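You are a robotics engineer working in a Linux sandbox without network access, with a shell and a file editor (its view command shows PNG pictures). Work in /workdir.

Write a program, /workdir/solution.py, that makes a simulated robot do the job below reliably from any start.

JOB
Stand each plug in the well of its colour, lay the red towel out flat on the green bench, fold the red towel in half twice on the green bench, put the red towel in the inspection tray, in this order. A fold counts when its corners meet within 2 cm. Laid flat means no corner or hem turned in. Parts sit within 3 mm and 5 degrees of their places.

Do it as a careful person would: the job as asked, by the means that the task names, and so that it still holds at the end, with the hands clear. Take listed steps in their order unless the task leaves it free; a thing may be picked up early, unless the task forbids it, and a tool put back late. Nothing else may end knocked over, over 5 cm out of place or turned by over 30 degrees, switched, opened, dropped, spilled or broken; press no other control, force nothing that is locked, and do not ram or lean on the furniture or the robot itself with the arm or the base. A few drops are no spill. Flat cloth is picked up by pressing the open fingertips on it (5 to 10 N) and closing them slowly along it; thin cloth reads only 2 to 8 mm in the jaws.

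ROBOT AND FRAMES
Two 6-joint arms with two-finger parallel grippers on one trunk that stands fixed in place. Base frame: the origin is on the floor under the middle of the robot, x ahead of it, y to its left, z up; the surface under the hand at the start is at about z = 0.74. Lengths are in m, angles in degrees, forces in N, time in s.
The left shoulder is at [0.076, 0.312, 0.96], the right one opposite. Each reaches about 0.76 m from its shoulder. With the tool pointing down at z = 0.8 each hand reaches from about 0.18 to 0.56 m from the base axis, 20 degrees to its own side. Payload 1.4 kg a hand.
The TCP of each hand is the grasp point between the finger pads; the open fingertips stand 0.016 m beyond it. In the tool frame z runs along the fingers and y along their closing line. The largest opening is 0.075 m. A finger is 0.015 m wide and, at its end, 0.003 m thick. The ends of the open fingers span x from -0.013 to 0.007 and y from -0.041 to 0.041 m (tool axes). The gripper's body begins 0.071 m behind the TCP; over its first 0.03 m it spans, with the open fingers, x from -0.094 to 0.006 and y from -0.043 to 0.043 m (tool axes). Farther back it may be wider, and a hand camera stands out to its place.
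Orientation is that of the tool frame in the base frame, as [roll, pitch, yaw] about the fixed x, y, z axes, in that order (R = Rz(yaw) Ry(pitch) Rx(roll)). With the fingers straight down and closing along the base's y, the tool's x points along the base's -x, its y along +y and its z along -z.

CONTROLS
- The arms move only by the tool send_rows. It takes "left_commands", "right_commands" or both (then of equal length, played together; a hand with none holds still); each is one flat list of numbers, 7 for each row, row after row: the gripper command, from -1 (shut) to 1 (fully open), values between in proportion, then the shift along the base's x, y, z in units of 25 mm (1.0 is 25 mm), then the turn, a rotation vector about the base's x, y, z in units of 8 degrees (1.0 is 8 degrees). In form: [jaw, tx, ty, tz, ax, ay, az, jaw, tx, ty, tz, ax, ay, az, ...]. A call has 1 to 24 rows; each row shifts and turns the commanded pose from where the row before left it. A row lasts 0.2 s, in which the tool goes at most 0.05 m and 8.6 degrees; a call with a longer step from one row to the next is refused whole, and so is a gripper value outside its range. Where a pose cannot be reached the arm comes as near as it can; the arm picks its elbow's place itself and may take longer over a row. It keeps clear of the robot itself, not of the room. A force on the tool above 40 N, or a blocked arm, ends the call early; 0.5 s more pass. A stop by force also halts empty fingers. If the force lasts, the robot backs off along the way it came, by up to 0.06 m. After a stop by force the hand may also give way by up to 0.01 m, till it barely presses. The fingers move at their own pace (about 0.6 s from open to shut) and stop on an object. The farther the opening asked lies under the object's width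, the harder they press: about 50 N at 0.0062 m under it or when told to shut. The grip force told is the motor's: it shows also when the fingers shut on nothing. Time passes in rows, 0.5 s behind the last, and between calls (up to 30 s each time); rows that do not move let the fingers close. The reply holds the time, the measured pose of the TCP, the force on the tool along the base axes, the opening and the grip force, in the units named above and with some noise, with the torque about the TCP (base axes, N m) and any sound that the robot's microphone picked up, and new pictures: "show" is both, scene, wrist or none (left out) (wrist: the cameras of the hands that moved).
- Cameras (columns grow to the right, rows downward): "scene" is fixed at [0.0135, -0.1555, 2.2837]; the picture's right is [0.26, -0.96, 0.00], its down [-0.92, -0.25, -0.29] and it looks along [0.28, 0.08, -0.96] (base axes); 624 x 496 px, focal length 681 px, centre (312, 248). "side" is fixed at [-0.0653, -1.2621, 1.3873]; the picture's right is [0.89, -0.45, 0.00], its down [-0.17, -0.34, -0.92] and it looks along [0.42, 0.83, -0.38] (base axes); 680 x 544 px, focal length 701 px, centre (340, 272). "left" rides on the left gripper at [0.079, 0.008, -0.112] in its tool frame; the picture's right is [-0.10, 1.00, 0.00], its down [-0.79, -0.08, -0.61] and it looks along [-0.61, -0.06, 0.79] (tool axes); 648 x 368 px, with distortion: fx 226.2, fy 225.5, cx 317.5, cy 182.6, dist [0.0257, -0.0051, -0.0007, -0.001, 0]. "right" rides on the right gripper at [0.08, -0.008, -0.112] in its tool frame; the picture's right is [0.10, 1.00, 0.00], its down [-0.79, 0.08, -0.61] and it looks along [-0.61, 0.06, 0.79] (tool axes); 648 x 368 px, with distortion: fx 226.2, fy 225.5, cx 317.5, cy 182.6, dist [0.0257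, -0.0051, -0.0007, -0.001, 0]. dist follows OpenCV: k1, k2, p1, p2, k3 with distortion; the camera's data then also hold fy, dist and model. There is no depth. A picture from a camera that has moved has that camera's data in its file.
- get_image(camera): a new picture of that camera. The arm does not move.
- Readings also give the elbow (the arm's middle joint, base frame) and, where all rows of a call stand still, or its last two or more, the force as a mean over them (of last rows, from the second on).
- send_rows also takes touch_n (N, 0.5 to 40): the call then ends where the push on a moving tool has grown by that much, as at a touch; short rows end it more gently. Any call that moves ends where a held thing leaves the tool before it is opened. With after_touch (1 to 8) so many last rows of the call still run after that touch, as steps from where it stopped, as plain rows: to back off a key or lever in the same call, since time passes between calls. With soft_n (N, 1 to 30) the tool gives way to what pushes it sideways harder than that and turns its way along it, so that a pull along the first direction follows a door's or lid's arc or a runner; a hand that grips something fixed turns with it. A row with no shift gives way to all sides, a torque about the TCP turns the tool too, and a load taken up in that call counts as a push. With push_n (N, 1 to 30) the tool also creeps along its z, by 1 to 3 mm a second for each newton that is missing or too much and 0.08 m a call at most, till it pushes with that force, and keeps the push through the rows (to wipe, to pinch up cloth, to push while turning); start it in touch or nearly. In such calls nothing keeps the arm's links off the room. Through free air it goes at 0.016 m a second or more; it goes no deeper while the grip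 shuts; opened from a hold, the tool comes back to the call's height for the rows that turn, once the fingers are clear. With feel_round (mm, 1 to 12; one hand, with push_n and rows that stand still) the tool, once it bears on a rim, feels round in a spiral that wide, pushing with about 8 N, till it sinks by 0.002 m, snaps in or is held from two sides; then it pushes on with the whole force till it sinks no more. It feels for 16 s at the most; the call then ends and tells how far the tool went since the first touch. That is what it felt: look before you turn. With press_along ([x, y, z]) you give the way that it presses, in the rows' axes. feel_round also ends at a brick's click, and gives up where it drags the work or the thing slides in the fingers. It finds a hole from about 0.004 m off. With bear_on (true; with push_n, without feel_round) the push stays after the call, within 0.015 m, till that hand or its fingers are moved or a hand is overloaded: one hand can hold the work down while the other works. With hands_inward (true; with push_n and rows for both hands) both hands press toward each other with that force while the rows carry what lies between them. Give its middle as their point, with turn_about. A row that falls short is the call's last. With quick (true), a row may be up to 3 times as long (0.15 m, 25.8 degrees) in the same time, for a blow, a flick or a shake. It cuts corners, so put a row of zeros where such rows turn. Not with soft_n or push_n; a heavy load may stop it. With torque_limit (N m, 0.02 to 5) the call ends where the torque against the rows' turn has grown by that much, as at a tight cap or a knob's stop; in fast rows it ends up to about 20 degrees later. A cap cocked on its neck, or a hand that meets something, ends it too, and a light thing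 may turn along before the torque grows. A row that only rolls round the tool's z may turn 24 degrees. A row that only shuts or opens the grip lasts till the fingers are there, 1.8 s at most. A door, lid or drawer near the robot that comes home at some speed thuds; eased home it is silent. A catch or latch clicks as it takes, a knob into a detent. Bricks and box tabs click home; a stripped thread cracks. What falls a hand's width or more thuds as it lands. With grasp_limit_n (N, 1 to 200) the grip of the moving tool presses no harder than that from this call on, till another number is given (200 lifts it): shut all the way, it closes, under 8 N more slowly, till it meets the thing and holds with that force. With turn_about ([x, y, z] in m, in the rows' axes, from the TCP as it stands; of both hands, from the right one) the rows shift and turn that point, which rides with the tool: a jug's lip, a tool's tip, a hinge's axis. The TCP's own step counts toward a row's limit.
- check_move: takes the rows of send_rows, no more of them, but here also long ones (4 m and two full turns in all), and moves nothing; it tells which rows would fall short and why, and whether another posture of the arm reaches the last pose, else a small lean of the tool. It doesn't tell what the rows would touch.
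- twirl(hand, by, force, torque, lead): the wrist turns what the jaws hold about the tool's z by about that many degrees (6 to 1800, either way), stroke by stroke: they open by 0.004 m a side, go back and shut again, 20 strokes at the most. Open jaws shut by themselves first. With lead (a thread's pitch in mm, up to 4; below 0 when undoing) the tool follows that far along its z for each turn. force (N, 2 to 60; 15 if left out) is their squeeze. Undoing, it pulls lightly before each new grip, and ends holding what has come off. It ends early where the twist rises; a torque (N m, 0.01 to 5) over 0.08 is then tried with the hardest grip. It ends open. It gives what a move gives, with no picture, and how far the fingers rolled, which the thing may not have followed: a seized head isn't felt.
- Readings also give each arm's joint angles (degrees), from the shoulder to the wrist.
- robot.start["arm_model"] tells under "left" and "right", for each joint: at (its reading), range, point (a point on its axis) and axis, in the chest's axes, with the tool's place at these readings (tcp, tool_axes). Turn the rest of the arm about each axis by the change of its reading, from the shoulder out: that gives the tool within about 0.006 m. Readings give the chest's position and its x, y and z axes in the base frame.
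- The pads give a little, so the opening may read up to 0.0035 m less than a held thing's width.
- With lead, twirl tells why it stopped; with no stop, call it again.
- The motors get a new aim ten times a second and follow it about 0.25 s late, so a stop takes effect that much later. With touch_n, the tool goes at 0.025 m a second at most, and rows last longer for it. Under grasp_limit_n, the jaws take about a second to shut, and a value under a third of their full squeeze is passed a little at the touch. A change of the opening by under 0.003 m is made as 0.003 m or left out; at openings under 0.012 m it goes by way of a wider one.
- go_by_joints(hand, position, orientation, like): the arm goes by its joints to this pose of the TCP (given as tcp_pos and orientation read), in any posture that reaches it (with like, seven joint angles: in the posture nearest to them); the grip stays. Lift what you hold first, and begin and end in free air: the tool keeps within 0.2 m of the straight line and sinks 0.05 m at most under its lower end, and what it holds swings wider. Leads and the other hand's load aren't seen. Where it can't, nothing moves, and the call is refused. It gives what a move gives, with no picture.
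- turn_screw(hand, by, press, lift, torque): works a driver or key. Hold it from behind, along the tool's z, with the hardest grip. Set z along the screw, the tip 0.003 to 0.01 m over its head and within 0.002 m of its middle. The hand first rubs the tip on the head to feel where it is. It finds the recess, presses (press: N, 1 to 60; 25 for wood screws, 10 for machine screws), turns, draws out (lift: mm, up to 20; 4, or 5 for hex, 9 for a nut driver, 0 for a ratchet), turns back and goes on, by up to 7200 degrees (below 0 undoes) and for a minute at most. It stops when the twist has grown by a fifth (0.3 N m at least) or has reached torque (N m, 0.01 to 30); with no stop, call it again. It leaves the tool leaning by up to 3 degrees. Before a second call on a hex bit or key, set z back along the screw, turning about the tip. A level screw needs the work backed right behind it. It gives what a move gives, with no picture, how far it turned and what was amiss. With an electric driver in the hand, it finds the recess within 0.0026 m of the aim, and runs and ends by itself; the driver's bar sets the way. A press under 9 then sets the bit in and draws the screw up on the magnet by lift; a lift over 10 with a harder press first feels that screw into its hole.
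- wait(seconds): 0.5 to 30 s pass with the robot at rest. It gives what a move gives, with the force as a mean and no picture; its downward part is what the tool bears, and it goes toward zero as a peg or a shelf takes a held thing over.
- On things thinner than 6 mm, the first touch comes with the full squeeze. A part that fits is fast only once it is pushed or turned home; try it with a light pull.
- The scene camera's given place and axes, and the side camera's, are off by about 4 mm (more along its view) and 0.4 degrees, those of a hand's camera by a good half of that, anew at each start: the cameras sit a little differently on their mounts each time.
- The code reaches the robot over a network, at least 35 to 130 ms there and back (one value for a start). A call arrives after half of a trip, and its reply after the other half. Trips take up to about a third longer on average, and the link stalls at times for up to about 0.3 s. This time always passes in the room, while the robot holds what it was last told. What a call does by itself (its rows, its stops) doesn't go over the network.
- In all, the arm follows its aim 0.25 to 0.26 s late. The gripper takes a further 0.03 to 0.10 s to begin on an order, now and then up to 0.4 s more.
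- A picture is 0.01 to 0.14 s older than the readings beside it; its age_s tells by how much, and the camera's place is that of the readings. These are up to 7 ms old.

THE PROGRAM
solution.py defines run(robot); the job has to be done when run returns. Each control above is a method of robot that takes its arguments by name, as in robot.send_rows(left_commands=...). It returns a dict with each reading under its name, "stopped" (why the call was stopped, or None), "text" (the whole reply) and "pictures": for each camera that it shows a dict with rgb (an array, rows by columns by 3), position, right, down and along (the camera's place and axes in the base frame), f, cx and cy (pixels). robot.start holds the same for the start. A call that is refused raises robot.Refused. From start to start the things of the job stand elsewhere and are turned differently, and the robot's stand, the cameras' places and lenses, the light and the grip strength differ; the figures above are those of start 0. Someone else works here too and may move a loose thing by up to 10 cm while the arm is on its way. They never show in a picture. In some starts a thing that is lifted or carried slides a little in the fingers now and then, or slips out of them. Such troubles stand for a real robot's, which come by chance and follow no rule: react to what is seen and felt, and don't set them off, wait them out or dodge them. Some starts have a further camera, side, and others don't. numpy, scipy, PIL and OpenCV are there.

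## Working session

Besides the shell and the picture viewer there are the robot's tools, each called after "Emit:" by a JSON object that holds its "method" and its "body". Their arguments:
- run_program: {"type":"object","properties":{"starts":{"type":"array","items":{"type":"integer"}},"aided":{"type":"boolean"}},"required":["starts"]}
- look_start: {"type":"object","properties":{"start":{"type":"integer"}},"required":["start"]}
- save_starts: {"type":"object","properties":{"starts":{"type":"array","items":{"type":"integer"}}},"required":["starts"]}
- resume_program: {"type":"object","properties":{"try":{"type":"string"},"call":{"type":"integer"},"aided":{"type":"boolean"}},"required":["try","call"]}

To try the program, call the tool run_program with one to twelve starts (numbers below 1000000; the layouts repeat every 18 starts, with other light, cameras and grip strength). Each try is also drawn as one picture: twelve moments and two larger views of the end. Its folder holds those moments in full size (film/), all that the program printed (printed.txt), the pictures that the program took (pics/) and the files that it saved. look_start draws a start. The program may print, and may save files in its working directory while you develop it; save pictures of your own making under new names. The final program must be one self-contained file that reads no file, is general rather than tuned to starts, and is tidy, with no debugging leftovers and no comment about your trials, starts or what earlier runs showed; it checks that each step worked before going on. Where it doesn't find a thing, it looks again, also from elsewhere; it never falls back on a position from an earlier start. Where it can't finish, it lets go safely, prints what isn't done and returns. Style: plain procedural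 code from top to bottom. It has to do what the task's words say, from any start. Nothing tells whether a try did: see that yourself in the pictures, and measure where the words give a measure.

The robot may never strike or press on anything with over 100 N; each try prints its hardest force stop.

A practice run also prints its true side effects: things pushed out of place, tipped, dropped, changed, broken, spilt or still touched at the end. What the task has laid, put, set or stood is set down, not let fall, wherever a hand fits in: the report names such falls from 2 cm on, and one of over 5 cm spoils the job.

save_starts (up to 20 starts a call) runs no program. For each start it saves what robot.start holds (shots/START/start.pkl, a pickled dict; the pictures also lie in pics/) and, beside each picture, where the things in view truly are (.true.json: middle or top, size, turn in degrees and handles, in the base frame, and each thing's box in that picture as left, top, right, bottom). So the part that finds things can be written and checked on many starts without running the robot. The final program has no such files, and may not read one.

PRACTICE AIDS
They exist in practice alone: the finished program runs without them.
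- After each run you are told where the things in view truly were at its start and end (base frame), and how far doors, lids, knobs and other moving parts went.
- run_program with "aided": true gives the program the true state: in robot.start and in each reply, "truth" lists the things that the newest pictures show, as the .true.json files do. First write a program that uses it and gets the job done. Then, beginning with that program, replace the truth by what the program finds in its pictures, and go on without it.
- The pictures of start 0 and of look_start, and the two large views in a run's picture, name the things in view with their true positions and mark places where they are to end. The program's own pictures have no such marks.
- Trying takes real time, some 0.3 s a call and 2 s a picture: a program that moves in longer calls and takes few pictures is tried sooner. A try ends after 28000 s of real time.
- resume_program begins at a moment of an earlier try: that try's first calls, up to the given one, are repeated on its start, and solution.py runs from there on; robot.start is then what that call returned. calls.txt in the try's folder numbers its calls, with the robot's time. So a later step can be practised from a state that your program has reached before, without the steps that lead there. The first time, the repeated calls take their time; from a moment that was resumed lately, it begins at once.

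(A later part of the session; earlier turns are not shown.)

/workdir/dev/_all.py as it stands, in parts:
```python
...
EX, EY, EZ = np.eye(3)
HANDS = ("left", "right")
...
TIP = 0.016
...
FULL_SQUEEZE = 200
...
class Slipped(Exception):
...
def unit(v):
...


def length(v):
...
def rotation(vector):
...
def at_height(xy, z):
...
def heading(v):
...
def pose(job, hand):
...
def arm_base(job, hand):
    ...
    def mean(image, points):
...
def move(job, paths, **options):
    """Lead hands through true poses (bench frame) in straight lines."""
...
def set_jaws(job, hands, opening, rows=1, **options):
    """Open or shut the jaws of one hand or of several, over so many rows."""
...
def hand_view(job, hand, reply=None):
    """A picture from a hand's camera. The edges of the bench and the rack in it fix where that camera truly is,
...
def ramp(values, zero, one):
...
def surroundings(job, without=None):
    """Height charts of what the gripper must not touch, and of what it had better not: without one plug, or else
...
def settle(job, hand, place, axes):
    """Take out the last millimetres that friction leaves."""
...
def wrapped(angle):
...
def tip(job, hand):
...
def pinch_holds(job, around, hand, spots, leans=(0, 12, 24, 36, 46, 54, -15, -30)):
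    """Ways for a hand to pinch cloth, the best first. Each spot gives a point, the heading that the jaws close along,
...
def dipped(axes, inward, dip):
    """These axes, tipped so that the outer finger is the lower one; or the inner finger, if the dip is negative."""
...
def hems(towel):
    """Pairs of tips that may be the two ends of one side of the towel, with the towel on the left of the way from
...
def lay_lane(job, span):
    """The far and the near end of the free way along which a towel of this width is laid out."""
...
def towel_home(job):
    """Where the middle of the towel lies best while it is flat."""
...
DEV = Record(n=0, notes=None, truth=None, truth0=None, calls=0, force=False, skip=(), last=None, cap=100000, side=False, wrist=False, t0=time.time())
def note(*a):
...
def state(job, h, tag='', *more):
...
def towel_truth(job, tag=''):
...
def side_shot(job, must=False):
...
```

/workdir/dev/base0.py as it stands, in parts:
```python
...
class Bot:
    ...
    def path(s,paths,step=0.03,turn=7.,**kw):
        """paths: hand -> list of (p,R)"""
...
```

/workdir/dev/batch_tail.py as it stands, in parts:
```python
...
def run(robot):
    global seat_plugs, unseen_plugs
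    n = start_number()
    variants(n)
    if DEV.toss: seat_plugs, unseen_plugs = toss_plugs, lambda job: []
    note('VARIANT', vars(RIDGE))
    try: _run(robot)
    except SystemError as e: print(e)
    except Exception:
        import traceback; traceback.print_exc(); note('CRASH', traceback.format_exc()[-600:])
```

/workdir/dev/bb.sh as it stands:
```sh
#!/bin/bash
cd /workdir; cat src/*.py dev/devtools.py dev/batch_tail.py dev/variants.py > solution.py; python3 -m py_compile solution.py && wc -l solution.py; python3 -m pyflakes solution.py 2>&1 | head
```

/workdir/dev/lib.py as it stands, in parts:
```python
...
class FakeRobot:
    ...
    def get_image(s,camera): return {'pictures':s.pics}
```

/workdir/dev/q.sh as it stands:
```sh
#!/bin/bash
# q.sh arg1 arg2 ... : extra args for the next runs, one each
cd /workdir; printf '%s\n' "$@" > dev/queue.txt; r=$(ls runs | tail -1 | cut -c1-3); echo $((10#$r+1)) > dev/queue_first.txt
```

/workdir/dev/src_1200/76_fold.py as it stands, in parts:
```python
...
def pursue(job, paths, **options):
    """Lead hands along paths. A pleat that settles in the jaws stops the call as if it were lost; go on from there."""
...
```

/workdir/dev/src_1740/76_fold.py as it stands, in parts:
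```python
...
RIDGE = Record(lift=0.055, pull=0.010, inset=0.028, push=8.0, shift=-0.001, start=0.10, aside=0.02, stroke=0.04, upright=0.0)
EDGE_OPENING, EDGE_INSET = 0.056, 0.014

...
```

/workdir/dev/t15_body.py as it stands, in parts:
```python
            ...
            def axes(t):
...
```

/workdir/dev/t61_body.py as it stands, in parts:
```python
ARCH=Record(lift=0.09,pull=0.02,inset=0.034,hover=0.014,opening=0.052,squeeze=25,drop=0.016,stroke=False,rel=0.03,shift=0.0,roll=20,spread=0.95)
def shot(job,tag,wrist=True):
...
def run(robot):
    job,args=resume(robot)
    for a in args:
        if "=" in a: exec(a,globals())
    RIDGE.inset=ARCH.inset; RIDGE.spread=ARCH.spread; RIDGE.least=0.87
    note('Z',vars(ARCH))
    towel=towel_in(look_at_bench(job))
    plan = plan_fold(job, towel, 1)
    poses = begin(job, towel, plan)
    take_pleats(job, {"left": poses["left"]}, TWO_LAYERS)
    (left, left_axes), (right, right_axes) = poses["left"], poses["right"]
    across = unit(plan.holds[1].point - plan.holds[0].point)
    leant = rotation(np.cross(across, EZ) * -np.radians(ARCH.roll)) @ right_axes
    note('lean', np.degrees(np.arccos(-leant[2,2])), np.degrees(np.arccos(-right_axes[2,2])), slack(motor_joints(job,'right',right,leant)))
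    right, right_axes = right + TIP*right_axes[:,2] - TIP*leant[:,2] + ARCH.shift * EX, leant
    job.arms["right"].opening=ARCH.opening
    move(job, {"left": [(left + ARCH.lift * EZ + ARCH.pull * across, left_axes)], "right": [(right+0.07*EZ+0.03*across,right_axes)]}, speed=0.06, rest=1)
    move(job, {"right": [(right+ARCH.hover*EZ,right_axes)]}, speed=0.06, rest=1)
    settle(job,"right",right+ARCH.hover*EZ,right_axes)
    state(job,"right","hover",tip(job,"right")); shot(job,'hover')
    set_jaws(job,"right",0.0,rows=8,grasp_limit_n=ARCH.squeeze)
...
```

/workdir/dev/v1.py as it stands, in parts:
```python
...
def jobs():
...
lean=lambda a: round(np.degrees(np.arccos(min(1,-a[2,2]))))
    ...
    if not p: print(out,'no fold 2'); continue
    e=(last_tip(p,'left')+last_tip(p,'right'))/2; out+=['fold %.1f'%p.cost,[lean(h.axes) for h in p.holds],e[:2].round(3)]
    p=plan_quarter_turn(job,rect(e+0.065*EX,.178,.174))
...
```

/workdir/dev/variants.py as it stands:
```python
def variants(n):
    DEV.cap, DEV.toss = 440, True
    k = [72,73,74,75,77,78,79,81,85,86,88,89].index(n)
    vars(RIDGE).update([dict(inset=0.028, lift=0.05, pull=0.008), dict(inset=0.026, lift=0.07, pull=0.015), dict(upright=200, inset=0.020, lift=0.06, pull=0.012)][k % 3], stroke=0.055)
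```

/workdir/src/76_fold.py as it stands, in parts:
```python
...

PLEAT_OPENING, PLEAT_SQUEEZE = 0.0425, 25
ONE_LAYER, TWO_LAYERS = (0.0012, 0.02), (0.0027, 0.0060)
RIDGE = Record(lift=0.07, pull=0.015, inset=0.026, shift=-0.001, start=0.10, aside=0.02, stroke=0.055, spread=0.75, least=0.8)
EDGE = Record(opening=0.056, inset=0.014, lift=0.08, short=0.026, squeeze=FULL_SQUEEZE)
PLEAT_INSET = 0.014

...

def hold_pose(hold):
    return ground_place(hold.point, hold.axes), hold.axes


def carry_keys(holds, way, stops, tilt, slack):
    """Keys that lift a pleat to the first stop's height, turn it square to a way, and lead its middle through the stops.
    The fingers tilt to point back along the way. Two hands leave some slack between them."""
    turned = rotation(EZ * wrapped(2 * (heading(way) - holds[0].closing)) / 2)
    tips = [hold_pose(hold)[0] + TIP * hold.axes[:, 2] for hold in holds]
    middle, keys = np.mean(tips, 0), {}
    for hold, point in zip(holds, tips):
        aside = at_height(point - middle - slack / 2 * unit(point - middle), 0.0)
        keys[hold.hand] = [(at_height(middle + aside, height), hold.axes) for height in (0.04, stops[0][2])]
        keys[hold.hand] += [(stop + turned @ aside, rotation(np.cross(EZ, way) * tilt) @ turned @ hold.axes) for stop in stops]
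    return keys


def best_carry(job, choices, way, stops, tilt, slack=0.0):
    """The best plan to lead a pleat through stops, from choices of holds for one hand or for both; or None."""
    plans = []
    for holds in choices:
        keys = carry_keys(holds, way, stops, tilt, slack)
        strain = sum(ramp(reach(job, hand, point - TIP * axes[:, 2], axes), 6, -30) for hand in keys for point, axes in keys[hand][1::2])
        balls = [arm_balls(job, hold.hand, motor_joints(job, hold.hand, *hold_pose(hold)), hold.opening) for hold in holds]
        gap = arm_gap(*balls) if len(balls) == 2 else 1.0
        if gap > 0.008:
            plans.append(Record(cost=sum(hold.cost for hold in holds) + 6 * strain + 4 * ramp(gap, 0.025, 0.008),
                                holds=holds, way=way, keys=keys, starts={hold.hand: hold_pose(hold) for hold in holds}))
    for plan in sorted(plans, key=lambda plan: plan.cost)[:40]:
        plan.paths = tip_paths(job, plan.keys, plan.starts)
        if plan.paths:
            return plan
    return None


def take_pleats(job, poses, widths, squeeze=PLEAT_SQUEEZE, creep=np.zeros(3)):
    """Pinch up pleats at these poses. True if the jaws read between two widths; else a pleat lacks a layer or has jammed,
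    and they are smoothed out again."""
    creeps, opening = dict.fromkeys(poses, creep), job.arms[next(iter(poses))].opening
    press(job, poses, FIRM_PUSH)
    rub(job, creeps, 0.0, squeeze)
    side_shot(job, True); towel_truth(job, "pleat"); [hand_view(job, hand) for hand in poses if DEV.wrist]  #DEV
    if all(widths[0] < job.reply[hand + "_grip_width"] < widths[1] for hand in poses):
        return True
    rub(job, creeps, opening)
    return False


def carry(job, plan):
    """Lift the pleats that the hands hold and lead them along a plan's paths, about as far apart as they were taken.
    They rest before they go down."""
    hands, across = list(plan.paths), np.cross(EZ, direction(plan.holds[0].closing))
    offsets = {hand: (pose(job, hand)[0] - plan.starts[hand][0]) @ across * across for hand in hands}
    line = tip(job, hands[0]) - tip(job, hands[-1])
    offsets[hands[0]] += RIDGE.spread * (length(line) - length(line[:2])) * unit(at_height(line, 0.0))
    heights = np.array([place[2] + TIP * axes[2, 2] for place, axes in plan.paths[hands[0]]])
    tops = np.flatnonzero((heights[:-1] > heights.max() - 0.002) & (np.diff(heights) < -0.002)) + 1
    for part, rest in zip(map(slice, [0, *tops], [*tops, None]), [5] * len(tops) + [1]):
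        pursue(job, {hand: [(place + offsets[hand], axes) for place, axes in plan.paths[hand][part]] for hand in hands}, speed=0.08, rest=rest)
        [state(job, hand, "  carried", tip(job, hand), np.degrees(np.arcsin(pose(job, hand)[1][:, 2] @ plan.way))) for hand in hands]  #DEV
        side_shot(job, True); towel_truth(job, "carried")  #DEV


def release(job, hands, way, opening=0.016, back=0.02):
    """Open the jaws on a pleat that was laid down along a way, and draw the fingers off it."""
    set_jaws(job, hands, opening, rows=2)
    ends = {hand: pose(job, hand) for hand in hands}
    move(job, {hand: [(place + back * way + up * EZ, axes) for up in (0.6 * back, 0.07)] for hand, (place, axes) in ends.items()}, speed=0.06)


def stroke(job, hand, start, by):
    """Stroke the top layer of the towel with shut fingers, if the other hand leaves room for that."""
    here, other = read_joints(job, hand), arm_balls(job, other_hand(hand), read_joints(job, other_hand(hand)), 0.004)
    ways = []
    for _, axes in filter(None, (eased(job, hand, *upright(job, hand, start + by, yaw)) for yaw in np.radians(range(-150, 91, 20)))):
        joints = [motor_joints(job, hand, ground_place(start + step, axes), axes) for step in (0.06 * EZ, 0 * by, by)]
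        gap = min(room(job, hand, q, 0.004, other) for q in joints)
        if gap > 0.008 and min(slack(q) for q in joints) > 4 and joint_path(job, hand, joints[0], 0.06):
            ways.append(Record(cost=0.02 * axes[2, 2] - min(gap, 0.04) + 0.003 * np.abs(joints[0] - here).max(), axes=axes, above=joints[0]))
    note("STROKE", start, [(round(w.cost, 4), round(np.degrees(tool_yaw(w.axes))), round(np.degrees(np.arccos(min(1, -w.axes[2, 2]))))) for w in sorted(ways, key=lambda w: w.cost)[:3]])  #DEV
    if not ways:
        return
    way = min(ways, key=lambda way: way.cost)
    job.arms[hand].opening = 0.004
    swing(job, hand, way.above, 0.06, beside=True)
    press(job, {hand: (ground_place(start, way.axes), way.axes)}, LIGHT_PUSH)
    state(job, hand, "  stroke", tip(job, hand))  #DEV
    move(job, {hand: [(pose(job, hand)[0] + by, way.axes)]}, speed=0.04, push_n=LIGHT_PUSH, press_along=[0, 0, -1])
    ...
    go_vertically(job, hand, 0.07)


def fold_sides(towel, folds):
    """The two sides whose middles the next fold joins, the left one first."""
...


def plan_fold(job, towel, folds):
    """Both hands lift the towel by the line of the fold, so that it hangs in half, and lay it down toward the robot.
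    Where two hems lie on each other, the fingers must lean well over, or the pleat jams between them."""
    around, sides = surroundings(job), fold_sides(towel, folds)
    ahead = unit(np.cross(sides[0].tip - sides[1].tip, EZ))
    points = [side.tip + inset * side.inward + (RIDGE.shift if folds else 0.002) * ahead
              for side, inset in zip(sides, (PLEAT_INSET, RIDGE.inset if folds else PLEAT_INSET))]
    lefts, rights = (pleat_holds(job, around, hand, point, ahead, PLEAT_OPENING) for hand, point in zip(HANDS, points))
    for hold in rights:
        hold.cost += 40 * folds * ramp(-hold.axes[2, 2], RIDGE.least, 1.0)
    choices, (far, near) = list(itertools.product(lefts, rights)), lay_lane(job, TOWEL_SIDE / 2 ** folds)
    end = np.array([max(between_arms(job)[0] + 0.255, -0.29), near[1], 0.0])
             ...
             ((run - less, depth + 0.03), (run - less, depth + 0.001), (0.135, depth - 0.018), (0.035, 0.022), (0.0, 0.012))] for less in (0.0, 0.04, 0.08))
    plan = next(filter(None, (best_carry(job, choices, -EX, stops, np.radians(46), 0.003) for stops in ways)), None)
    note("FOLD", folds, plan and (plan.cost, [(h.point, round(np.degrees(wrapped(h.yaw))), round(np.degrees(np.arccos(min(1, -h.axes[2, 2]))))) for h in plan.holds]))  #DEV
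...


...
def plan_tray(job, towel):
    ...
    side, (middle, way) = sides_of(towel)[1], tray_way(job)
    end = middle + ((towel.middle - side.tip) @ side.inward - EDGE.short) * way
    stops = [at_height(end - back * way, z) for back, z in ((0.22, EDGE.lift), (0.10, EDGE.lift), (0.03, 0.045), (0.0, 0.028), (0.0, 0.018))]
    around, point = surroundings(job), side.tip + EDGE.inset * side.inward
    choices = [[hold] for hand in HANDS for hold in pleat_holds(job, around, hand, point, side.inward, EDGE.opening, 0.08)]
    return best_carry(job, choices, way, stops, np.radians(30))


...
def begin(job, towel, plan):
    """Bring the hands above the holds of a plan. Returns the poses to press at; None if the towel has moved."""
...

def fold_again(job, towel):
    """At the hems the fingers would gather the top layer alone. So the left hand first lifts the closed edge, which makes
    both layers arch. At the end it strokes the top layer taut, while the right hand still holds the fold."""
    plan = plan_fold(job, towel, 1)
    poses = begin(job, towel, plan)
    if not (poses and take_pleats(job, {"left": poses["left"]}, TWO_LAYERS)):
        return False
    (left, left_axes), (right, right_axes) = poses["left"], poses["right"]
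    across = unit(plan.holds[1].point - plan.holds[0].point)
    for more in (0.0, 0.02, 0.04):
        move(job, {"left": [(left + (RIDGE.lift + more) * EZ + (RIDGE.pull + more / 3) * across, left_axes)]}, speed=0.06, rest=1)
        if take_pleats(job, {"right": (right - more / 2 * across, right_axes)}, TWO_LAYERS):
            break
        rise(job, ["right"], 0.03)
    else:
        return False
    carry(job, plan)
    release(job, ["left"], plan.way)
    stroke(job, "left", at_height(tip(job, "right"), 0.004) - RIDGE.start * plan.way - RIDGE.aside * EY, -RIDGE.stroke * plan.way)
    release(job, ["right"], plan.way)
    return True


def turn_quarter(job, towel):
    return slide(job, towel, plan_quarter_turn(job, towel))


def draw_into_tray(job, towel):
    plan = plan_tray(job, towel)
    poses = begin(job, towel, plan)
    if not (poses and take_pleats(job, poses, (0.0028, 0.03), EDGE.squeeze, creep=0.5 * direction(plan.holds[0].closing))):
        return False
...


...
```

```bash
cd /workdir; grep "TOWEL\|pinched\|hover\|carried\|lean\|FOLD" runs/116_start41/notes.txt | cut -c1-200; python3 dev/v3.py 116
```

```text
[235] Z {'lift': 0.09, 'pull': 0.02, 'inset': 0.034, 'hover': 0.014, 'opening': 0.052, 'squeeze': 25, 'drop': 0.016, 'stroke': False, 'rel': 0.03, 'shift': 0.0, 'roll': 20, 'spread': 0.95}
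[236] FOLD 1 (np.float64(10.05512322145532), [(array([-0.146,  0.249,  0.   ]), -90, 22), (array([-0.147,  0.123,  0.   ]), 90, 46)])
[249] pinched left [-0.145  0.247  0.018] F [-0.1, 1.0, 8.6] w 0.0037 22.8  [-0.145  0.241  0.004]
[250] TOWEL pleat [ 0.031  0.103  0.001  0.029  0.098  0.001 -0.322  0.101  0.001 -0.317  0.099  0.001] open 0.48 top 0.019 gaps [  5. 353. 348. 351. 346.   5.]
[250] lean 65.9999 46.0 24.5999
[255] hover right [-0.138  0.103  0.023] F [-5.8, -3.9, 37.5] w 0.0521 0.1  [-0.138  0.117  0.015]
[256] TOWEL hover [ 0.015  0.127  0.001  0.013  0.123  0.002 -0.303  0.119  0.001 -0.299  0.116  0.001] open 0.39 top 0.097 gaps [  5. 318. 314. 316. 312.   5.]
[258] pinched right [-0.135  0.101  0.026] F [-2.9, -0.1, 13.2] w 0.045 0.0 stopped in row 2 [-0.134  0.114  0.018]
[259] TOWEL pleat [ 0.015  0.127  0.001  0.013  0.123  0.002 -0.303  0.118  0.001 -0.299  0.116  0.001] open 0.39 top 0.096 gaps [  5. 318. 314. 316. 312.   4.]
[262]   carried left [0.028 0.237 0.201] F [-3.7, 1.4, 0.2] w 0.0037 22.5  [0.039 0.231 0.19 ] -41.0685
[262]   carried right [0.039 0.098 0.184] F [-3.4, -1.2, 0.0] w 0.0 7.0  [0.047 0.11  0.176] -28.2021
[263] TOWEL carried [ 0.006  0.175  0.001  0.001  0.178  0.002 -0.055  0.179  0.001 -0.046  0.2    0.001] open 0.11 top 0.199 gaps [ 6. 61. 58. 56. 52. 23.]
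[265]   carried left [-0.287  0.236  0.025] F [1.2, 0.2, -1.3] w 0.0037 22.0  [-0.277  0.231  0.013] -37.6436
[265]   carried right [-0.273  0.096  0.022] F [0.7, 0.0, -2.2] w 0.0 7.4  [-0.266  0.106  0.012] -24.5606
[266] TOWEL carried [-0.067  0.167  0.002 -0.073  0.16   0.002 -0.166  0.16   0.001 -0.153  0.187  0.001] open 0.25 top 0.024 gaps [ 9. 99. 88. 93. 84. 30.]
[269] TOWEL look [-0.066  0.167  0.002 -0.072  0.16   0.002 -0.165  0.16   0.001 -0.153  0.186  0.001] open 0.26 top 0.024 gaps [ 9. 99. 89. 93. 85. 29.]
```

View /workdir/dev/a.png

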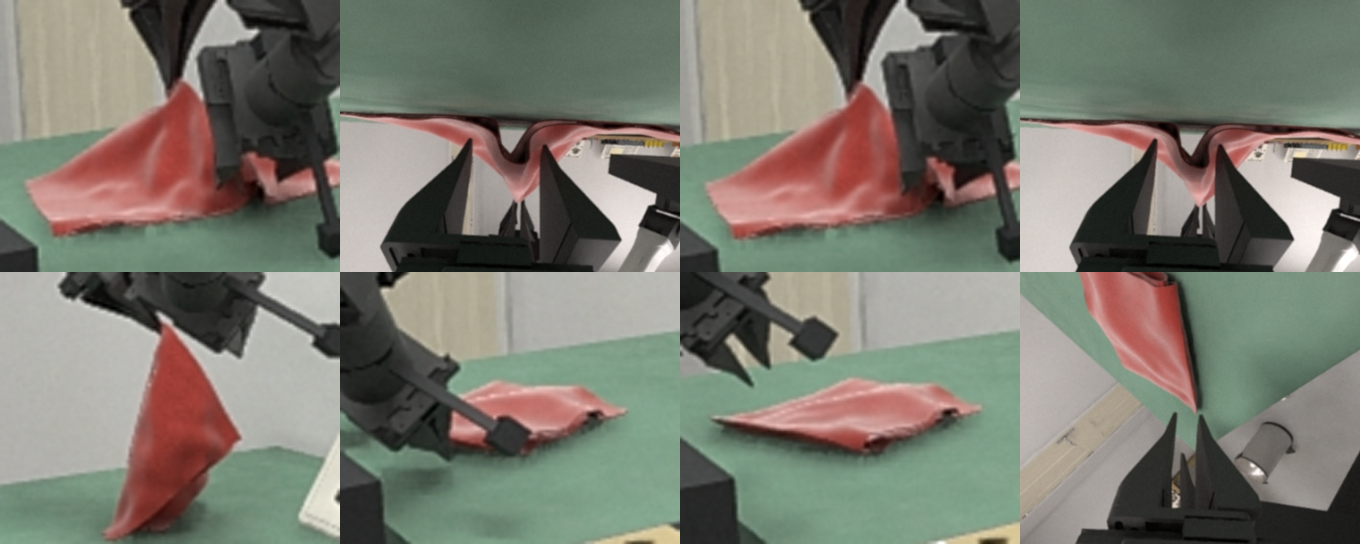

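```bash
cd /workdir && python3 - <<'EOF'
s=open('dev/t61_body.py').read()
s=s.replace("roll=20,spread=0.95)","roll=22,spread=0.95,lean=30)").replace("RIDGE.least=0.87","RIDGE.lean=ARCH.lean")
s=s.replace("-np.radians(ARCH.roll))","-min(np.radians(ARCH.roll), np.radians(52)-np.arccos(-right_axes[2,2])))")
open('dev/t61_body.py','w').write(s)
s=open('src/76_fold.py').read()
s=s.replace("40 * folds * ramp(-hold.axes[2, 2], RIDGE.least, 1.0)","40 * folds * abs(np.arccos(min(-hold.axes[2, 2], 1)) - np.radians(RIDGE.lean))").replace("least=0.8)","lean=38)")
open('src/76_fold.py','w').write(s)
EOF
dev/go.sh t61_body.py 082_start41 h 234 "" && dev/q.sh ""
```

```text
2681 solution.py
resume 082_start41 call 234
```

Emit:
{"method": "resume_program", "body": {"try": "082_start41", "call": 234, "aided": true}}

```text
start 41: the program ran to its end; ended at 485 s after 35 calls; force stops 0; side effects: kt white on the floor; kt yellow on the floor; kt orange on the floor; kt green on the floor; kt blue on the floor; kt black on the floor; picture: runs/117_start41/film.png
truly, at the start (base frame, m): white setting plug middle [0.359, 0.187, 0.768], turned -33.0 degrees; yellow setting plug middle [0.316, 0.2, 0.768], turned -112.0 degrees; orange setting plug middle [0.542, 0.149, 0.768], turned 27.0 degrees; green setting plug middle [0.463, 0.13, 0.768], turned -95.0 degrees; blue setting plug middle [0.477, 0.247, 0.768], turned -91.0 degrees; black setting plug middle [0.356, 0.131, 0.768], turned -125.0 degrees; red towel middle [0.462, -0.087, 0.76], its own corners [[0.484, -0.096, 0.741], [0.523, -0.2, 0.755], [0.392, -0.033, 0.741], [0.467, 0.024, 0.741]], 21% lying open; green bench top [0.598, -0.18, 0.74], turned -90.0 degrees; inspection tray top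 [0.497, -0.47, 0.744], turned -90.0 degrees; inspection tray middle [0.458, -0.47, 0.752], turned -90.0 degrees
truly, at the end (base frame, m): white setting plug middle [0.026, 0.76, 0.009], turned -1.0 degrees; yellow setting plug middle [0.302, 0.302, 0.01], turned 57.0 degrees; green setting plug middle [0.081, 0.516, 0.012], turned 130.0 degrees; blue setting plug middle [0.218, 1.214, 0.013], turned -37.0 degrees; black setting plug middle [0.153, 0.713, 0.013], turned -10.0 degrees; red towel middle [0.404, -0.011, 0.744], its own corners [[0.491, -0.096, 0.747], [0.481, -0.099, 0.747], [0.48, -0.101, 0.744], [0.489, -0.096, 0.743]], 27% lying open; green bench top [0.598, -0.18, 0.74], turned -90.0 degrees; inspection tray top [0.497, -0.47, 0.744], turned -90.0 degrees; inspection tray middle [0.458, -0.47, 0.752], turned -90.0 degrees
```

```bash
cd /workdir; grep "TOWEL\|pinched\|hover\|carried\|lean\|FOLD" runs/117_start41/notes.txt | cut -c1-200; python3 dev/v3.py 117
```

```text
[235] Z {'lift': 0.09, 'pull': 0.02, 'inset': 0.034, 'hover': 0.014, 'opening': 0.052, 'squeeze': 25, 'drop': 0.016, 'stroke': False, 'rel': 0.03, 'shift': 0.0, 'roll': 22, 'spread': 0.95, 'lean': 30}
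[236] FOLD 1 (np.float64(11.234850844072422), [(array([-0.146,  0.249,  0.   ]), -90, 46), (array([-0.147,  0.123,  0.   ]), 90, 30)])
[248] pinched left [-0.142  0.247  0.016] F [-1.6, 1.3, 8.7] w 0.0034 24.7  [-0.142  0.235  0.006]
[249] TOWEL pleat [ 0.033  0.097  0.001  0.032  0.092  0.001 -0.321  0.099  0.001 -0.317  0.096  0.001] open 0.48 top 0.021 gaps [  5. 354. 350. 353. 349.   5.]
[249] lean 51.9999 30.0 38.5797
[254] hover right [-0.147  0.115  0.026] F [-0.5, 0.6, -0.6] w 0.0521 0.0  [-0.147  0.128  0.016]
[255] TOWEL hover [ 0.003  0.129  0.001  0.001  0.125  0.002 -0.309  0.117  0.001 -0.304  0.114  0.001] open 0.4 top 0.09 gaps [  5. 312. 307. 310. 305.   6.]
[257] pinched right [-0.147  0.115  0.026] F [0.1, 0.5, -0.1] w 0.004 25.9  [-0.147  0.128  0.017]
[258] TOWEL pleat [-0.011  0.121  0.001 -0.016  0.116  0.001 -0.298  0.114  0.002 -0.296  0.114  0.001] open 0.37 top 0.091 gaps [  7. 287. 285. 282. 280.   2.]
[261]   carried left [0.034 0.25  0.199] F [-1.1, 0.6, 0.1] w 0.0034 23.9  [0.042 0.238 0.191] -30.0641
[261]   carried right [0.041 0.106 0.187] F [-2.6, -1.2, -0.7] w 0.004 24.6  [0.051 0.114 0.177] -37.9869
[262] TOWEL carried [0.076 0.089 0.023 0.075 0.087 0.035 0.067 0.087 0.025 0.073 0.093 0.021] open 0.07 top 0.199 gaps [12.  9.  5. 13. 15.  9.]
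[264]   carried left [-0.28   0.247  0.024] F [1.4, 1.3, -1.6] w 0.0034 24.7  [-0.273  0.237  0.014] -25.1054
[264]   carried right [-0.271  0.114  0.027] F [0.0, -0.2, -1.2] w 0.004 25.4  [-0.262  0.121  0.016] -35.1866
[265] TOWEL carried [-0.108  0.084  0.008 -0.118  0.081  0.007 -0.119  0.078  0.004 -0.109  0.084  0.003] open 0.25 top 0.032 gaps [10. 13.  5.  4. 10. 12.]
[268] TOWEL look [-0.107  0.084  0.007 -0.117  0.081  0.007 -0.118  0.079  0.004 -0.109  0.084  0.003] open 0.27 top 0.015 gaps [10. 12.  4.  4.  9. 10.]
```

View /workdir/dev/a.png

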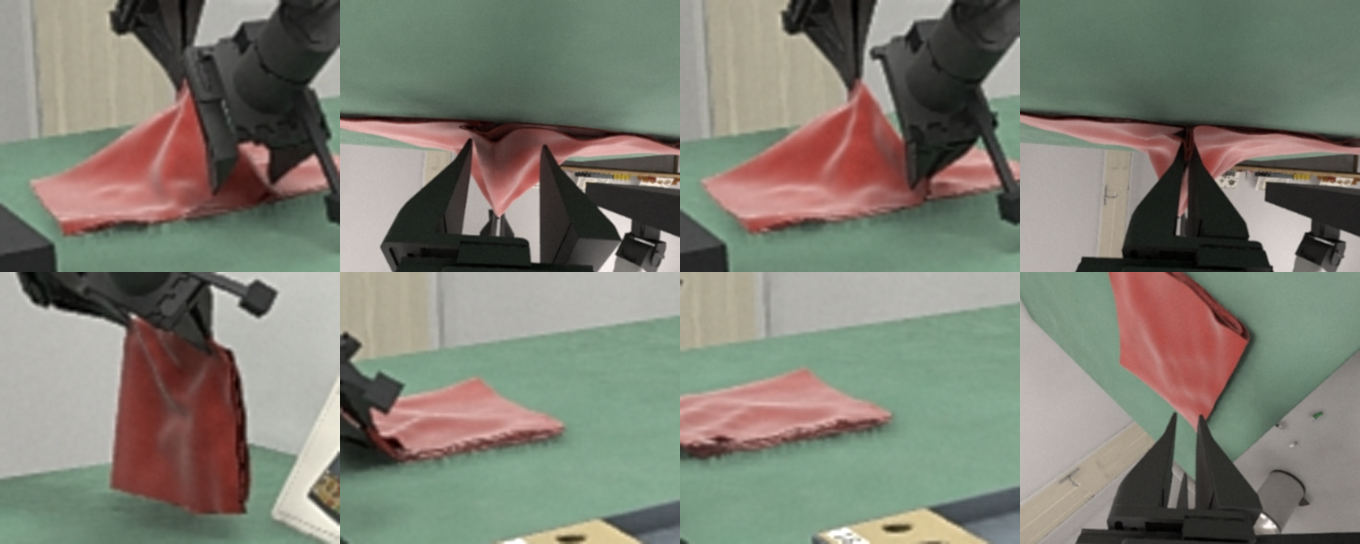

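```bash
cd /workdir && cp -r src dev/src_1812 && python3 - <<'EOF'
def sub(path, old, new):
    s = open(path).read()
    assert s.count(old) == 1, (path, old, s.count(old))
    open(path, 'w').write(s.replace(old, new))
def between(path, a, b, new):
    s = open(path).read(); i, j = s.index(a), s.index(b)
    open(path, 'w').write(s[:i] + new + s[j:])
F = 'src/76_fold.py'
between(F, 'PLEAT_OPENING, PLEAT_SQUEEZE', 'def hold_pose(', '''PLEAT_OPENING, PLEAT_INSET, PLEAT_SQUEEZE = 0.0425, 0.014, 25
ONE_LAYER, TWO_LAYERS, ALL_LAYERS = (0.0012, 0.02), (0.0027, 0.0060), (0.0028, 0.03)
EDGE_OPENING = 0.056

# The arch that the hems of the half towel make when its closed edge is lifted and drawn toward them.
ARCH_LIFT, ARCH_PULL = 0.09, 0.02
ARCH_OPENING, ARCH_INSET, ARCH_RETREAT, ARCH_HOVER = 0.052, 0.022, 0.013, 0.012
ARCH_SLOPE, ARCH_DEEPER = np.radians(22), 0.016


def pleat_holds(job, around, hand, point, closing, opening, dip=0.0, leans=(0, 12, 22, 30, 38, 46, 54)):
    """Ways to pinch up a pleat across a line through a point, with all leans that will do."""
    spot = Record(point=point, closing=heading(closing), opening=opening, cost=0.0, deeper=0.0)
    holds = [hold for lean in leans for hold in pinch_holds(job, around, hand, [spot], [lean])]
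    return [Record(**{**vars(hold), "axes": dipped(hold.axes, closing, dip)}) for hold in holds]


def arch_holds(job, around, hand, point, closing, inward):
    """Ways to shut on the arch of two hems. Each tells where the hand does that, and stands for the hold that
    it amounts to once the sloping crest of the arch is level again."""
    clamps = pleat_holds(job, around, hand, point + ARCH_RETREAT * inward + ARCH_HOVER * EZ, closing, ARCH_OPENING, leans=(34, 40, 46, 52))
    return [Record(**{**vars(hold), "clamp": hold_pose(hold), "point": point, "axes": rotation(np.cross(EZ, inward) * ARCH_SLOPE) @ hold.axes,
                      "deeper": ARCH_DEEPER, "cost": hold.cost - 25 * hold.axes[2, 2] - 15})
            for hold in clamps if hold.axes[:, 2] @ inward > 0]


''')
between(F, 'def carry_keys(', 'def best_carry(', '''def carry_keys(holds, way, stops, tilt, slack):
    """Keys that lift a pleat to the first stop's height, turn it square to a way, and lead its middle through the stops.
    The fingers tilt to point back along the way. Two hands leave some slack between them, and one may hold deeper."""
    turned, tilted = rotation(EZ * wrapped(2 * (heading(way) - holds[0].closing)) / 2), rotation(np.cross(EZ, way) * tilt)
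    tips = [hold_tip(hold) for hold in holds]
    middle, keys = np.mean(tips, 0), {}
    for hold, point in zip(holds, tips):
        aside = at_height(point - middle - slack / 2 * unit(point - middle), 0.0)
        points = [stop + turned @ aside - hold.deeper * tilted[:, 2] for stop in stops]
        keys[hold.hand] = [(at_height(middle + aside, height - hold.deeper), hold.axes) for height in (0.04, stops[0][2])]
        keys[hold.hand] += [(at_height(point, max(point[2], stops[-1][2])), tilted @ turned @ hold.axes) for point in points]
    return keys


''')
sub(F, '''def carry_keys(''', '''def hold_tip(hold):
    return hold_pose(hold)[0] + TIP * hold.axes[:, 2]


def carry_keys(''')
between(F, 'def carry(job', 'def release(', '''def carry(job, plan):
    """Lift the pleats that the hands hold and lead them along a plan's paths, as far apart as they were taken.
    They rest before they go down."""
    hands, line = list(plan.paths), hold_tip(plan.holds[0]) - hold_tip(plan.holds[-1])
    wider = (length(tip(job, hands[0]) - tip(job, hands[-1])) - length(line)) * unit(at_height(line, 0.0))
    heights = np.array([place[2] + TIP * axes[2, 2] for place, axes in plan.paths[hands[0]]])
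    first = np.argmax(heights > tip(job, hands[0])[2])
    tops = np.flatnonzero((heights[:-1] > heights.max() - 0.002) & (np.diff(heights) < -0.002)) + 1
    for part, rest in zip(map(slice, [first, *tops], [*tops, None]), [5] * len(tops) + [1]):
        pursue(job, {hand: [(place + side * wider, axes) for place, axes in plan.paths[hand][part]] for hand, side in zip(hands, (0.5, -0.5))},
               speed=0.08, rest=rest)
        [state(job, hand, "  carried", tip(job, hand), np.degrees(np.arcsin(pose(job, hand)[1][:, 2] @ plan.way))) for hand in hands]  #DEV
        side_shot(job, True); towel_truth(job, "carried")  #DEV


''')
between(F, 'def stroke(', 'def fold_sides(', '')
between(F, 'def plan_fold(', '    choices, (far, near)', '''def plan_fold(job, towel, folds):
    """Both hands lift the towel by the line of the fold, so that it hangs in half, and lay it down toward the robot."""
    around, (left, right) = surroundings(job), fold_sides(towel, folds)
    ahead = unit(np.cross(left.tip - right.tip, EZ))
    shift = (-0.001 if folds else 0.002) * ahead
    lefts = pleat_holds(job, around, "left", left.tip + PLEAT_INSET * left.inward + shift, ahead, PLEAT_OPENING)
    if folds:
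        rights = arch_holds(job, around, "right", right.tip + ARCH_INSET * right.inward + shift, ahead, np.cross(EZ, ahead))
    else:
        rights = pleat_holds(job, around, "right", right.tip + PLEAT_INSET * right.inward + shift, ahead, PLEAT_OPENING)
''')
sub(F, 'np.radians(46), 0.003)', 'np.radians(46), 0.0035)')
sub(F, 'EDGE.short', '0.026'); s = open(F).read().replace('EDGE.lift', '0.08').replace('EDGE.inset', 'PLEAT_INSET').replace('EDGE.opening', 'EDGE_OPENING'); open(F, 'w').write(s)
sub(F, '(0.0028, 0.03), EDGE.squeeze', 'ALL_LAYERS, FULL_SQUEEZE')
between(F, 'def fold_again(', 'def turn_quarter(', '''def fold_again(job, towel):
    """Pressed on the hems, the fingers would gather the top layer alone. So the left hand first lifts the closed edge,
    which makes both layers arch, and the right hand shuts on that arch just above the bench."""
    plan = plan_fold(job, towel, 1)
    poses = begin(job, towel, plan)
    if not (poses and take_pleats(job, {"left": poses["left"]}, TWO_LAYERS)):
        return False
    (left, left_axes), (right, right_axes) = poses["left"], plan.holds[1].clamp
    right, across = right + poses["right"][0] - plan.starts["right"][0], unit(plan.holds[1].point - plan.holds[0].point)
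    for more in (0.0, 0.006, 0.012):
        job.arms["right"].opening, place = ARCH_OPENING + more, right - more * across - more / 2 * EZ
        move(job, {"left": [(left + (ARCH_LIFT + more) * EZ + ARCH_PULL * across, left_axes)],
                   "right": [(right + 0.07 * EZ + 0.03 * across, right_axes)]}, speed=0.06, rest=1)
        move(job, {"right": [(place, right_axes)]}, speed=0.06, rest=1)
        settle(job, "right", place, right_axes)
        state(job, "right", "hover", tip(job, "right"), np.degrees(np.arccos(-right_axes[2, 2]))); DEV.wrist and (job.robot.get_image(camera="right"), towel_truth(job, "hover"))  #DEV
        set_jaws(job, "right", 0.0, rows=8, grasp_limit_n=PLEAT_SQUEEZE)
        state(job, "right", "pinched", tip(job, "right")); DEV.wrist and (job.robot.get_image(camera="right"), towel_truth(job, "pleat"))  #DEV
        if TWO_LAYERS[0] < job.reply["right_grip_width"] < TWO_LAYERS[1]:
            carry(job, plan)
            release(job, HANDS, plan.way, back=0.03)
            return True
        set_jaws(job, "right", ARCH_OPENING, rows=3)
    move(job, {"left": [(left + 0.01 * EZ, left_axes)], "right": [(right + 0.07 * EZ + 0.03 * across, right_axes)]}, speed=0.06)
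    return False


''')
sub(F, '''; [hand_view(job, hand) for hand in poses if DEV.wrist]  #DEV''', '  #DEV')
s = open('dev/v1.py').read().replace("[lean(h.axes) for h in p.holds]", "[lean(h.axes) for h in p.holds],lean(p.holds[1].clamp[1])"); open('dev/v1.py', 'w').write(s)
s = open('dev/batch_tail.py').read().replace("    note('VARIANT', vars(RIDGE))\n", ""); open('dev/batch_tail.py', 'w').write(s)
open('dev/variants.py', 'w').write('def variants(n):\n    DEV.cap, DEV.toss, DEV.wrist = 400, True, True\n')
EOF
dev/build.sh final && python3 dev/u6.py; (python3 dev/v1.py 0 1 2 3 4 5 6 7 8 2>&1| grep -v '^\[[0-9]' | cut -c1-220) & (sleep 1; python3 dev/v1.py 9 10 11 12 13 14 15 16 17 2>&1 | grep -v '^\[[0-9]' | cut -c1-220); wait; python3 - <<'EOF'
import sys; sys.path.insert(0,'/workdir/dev')
from v1 import *
for L,job in jobs():
    if L in (15,0,7,14): print(L, arm_base(job,'left'), arm_base(job,'right'), np.degrees(heading(job.frame[:,0])), job.rack, lay_lane(job,.352), towel_home(job), job.leaflet and job.leaflet.foot)
EOF
ls runs | grep "start15$\|start33$\|start51$"; ls shots/15/ shots/15/pics 2>/dev/null
```

```text
2547 solution.py
undefined set()
unused []
L0 turn 1.7 [-0.147  0.027] -2 fold 18.0 [46, 24] 46 [-0.227  0.027] q 0.0 right 0 0 [-0.102 -0.01 ] tray 0.2 right 5 -3 2s
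L1 turn 1.9 [-0.147  0.039] -2 fold 15.3 [38, 24] 46 [-0.222  0.039] q 0.3 right 0 0 [-0.1   -0.009] tray 0.1 right 5 -3 2s
L2 turn 2.3 [-0.147  0.134] -2 fold 13.5 [30, 30] 52 [-0.231  0.134] q 0.0 right 0 0 [-0.101 -0.01 ] tray 0.6 right 13 -3 2s
L3 turn 2.0 [-0.147  0.025] -2 fold 15.3 [38, 24] 46 [-0.234  0.025] q 0.3 right 0 4 [-0.1   -0.009] tray 0.1 right 5 -3 2s
L4 turn 2.8 [-0.147  0.176] 10 fold 15.3 [38, 30] 52 [-0.275  0.176] q 0.0 right 0 0 [-0.101 -0.009] tray 6.7 right 46 -3 3s
L5 turn 4.0 [-0.147  0.173] -2 fold 15.4 [38, 30] 52 [-0.276  0.173] q 0.0 right 0 0 [-0.101 -0.009] tray 6.7 right 46 -3 2s
L6 turn 1.7 [-0.117  0.081] -2 fold 13.4 [30, 30] 52 [-0.174  0.081] q 0.0 right 0 0 [-0.101 -0.01 ] tray 0.1 right 5 -3 2s
L7 turn 4.3 [-0.147 -0.029] -2 fold 15.2 [38, 30] 52 [-0.267 -0.029] q 0.0 left 0 0 [-0.102 -0.012] tray 3.4 right 30 -3 2s
L8 turn 4.1 [-0.147  0.079] -2 fold 13.3 [22, 30] 52 [-0.282  0.079] q 0.3 right 0 4 [-0.102 -0.009] tray 0.6 right 13 -3 2s
L9 turn 3.1 [-0.147 -0.021] -2 fold 15.3 [30, 30] 52 [-0.281 -0.021] q 1.1 left 0 8 [-0.102 -0.011] tray 0.7 right 13 -3 2s
L10 turn 2.6 [-0.147  0.063] -2 fold 15.8 [38, 24] 46 [-0.284 -0.014] q 1.1 left 0 8 [-0.101 -0.008] tray 0.7 right 13 -3 2s
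L11 turn 3.5 [-0.147  0.029] -2 fold 15.4 [38, 24] 46 [-0.276  0.029] q 0.7 right 0 8 [-0.101 -0.008] tray 0.7 right 13 -3 2s
L12 turn 4.0 [-0.147  0.074] -2 fold 15.4 [38, 24] 46 [-0.276  0.074] q 0.3 right 0 4 [-0.101 -0.01 ] tray 0.6 right 13 -3 2s
L13 turn 2.0 [-0.147  0.03 ] -2 fold 17.5 [46, 24] 46 [-0.227  0.03 ] q 0.0 right 0 0 [-0.101 -0.008] tray 0.2 right 5 -3 2s
L14 turn 3.9 [-0.147 -0.026] -2 fold 17.5 [46, 30] 52 [-0.224 -0.026] q 0.0 left 0 0 [-0.1  -0.01] tray 3.4 right 30 -3 2s
['L15'] no fold 1
L16 turn 3.6 [-0.147  0.088] -2 fold 14.8 [30, 30] 52 [-0.275  0.088] q 0.4 right 0 4 [-0.101 -0.01 ] tray 0.6 right 13 -3 2s
L17 turn 2.5 [-0.147  0.134] 18 fold 28.6 [38, 24] 46 [-0.284  0.134] q 0.6 right 4 8 [-0.101 -0.009] tray 6.8 right 46 -3 4s
0 [-0.488  0.327  0.22 ] [-0.487 -0.273  0.22 ] -0.04990890173987467 [-0.262 -0.289  6.284] (array([0.075, 0.061, 0.   ]), array([-0.315,  0.061,  0.   ])) [-0.155  0.061  0.   ] [ 0.097 -0.044  0.   ]
7 [-0.527  0.182  0.22 ] [-0.529 -0.418  0.22 ] 0.17558047286981623 [-0.263 -0.291 -0.001] (array([0.075, 0.059, 0.   ]), array([-0.315,  0.059,  0.   ])) [-0.155  0.059  0.   ] [0.109 0.037 0.   ]
14 [-0.485  0.135  0.22 ] [-0.485 -0.465  0.22 ] -0.03178991448946983 [-0.262 -0.288 -0.002] (array([0.075, 0.062, 0.   ]), array([-0.315,  0.062,  0.   ])) [-0.155  0.062  0.   ] [ 0.111 -0.027  0.   ]
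15 [-0.82   0.283  0.22 ] [-0.398 -0.143  0.22 ] -44.681654570848096 [-0.262 -0.289  0.   ] (array([0.075, 0.07 , 0.   ]), array([-0.225,  0.07 ,  0.   ])) [-0.065  0.07   0.   ] [0.134 0.112 0.   ]
007_start15
008_start15
shots/15/:
pics
start.pkl

shots/15/pics:
000_left.json
000_left.png
000_left.true.json
000_right.json
000_right.png
000_right.true.json
000_scene.json
000_scene.png
000_scene.true.json
000_side.json
000_side.png
000_side.true.json
```

```bash
cd /workdir && dev/bb.sh
```

```text
2713 solution.py
python3.13: No module named pyflakes
```

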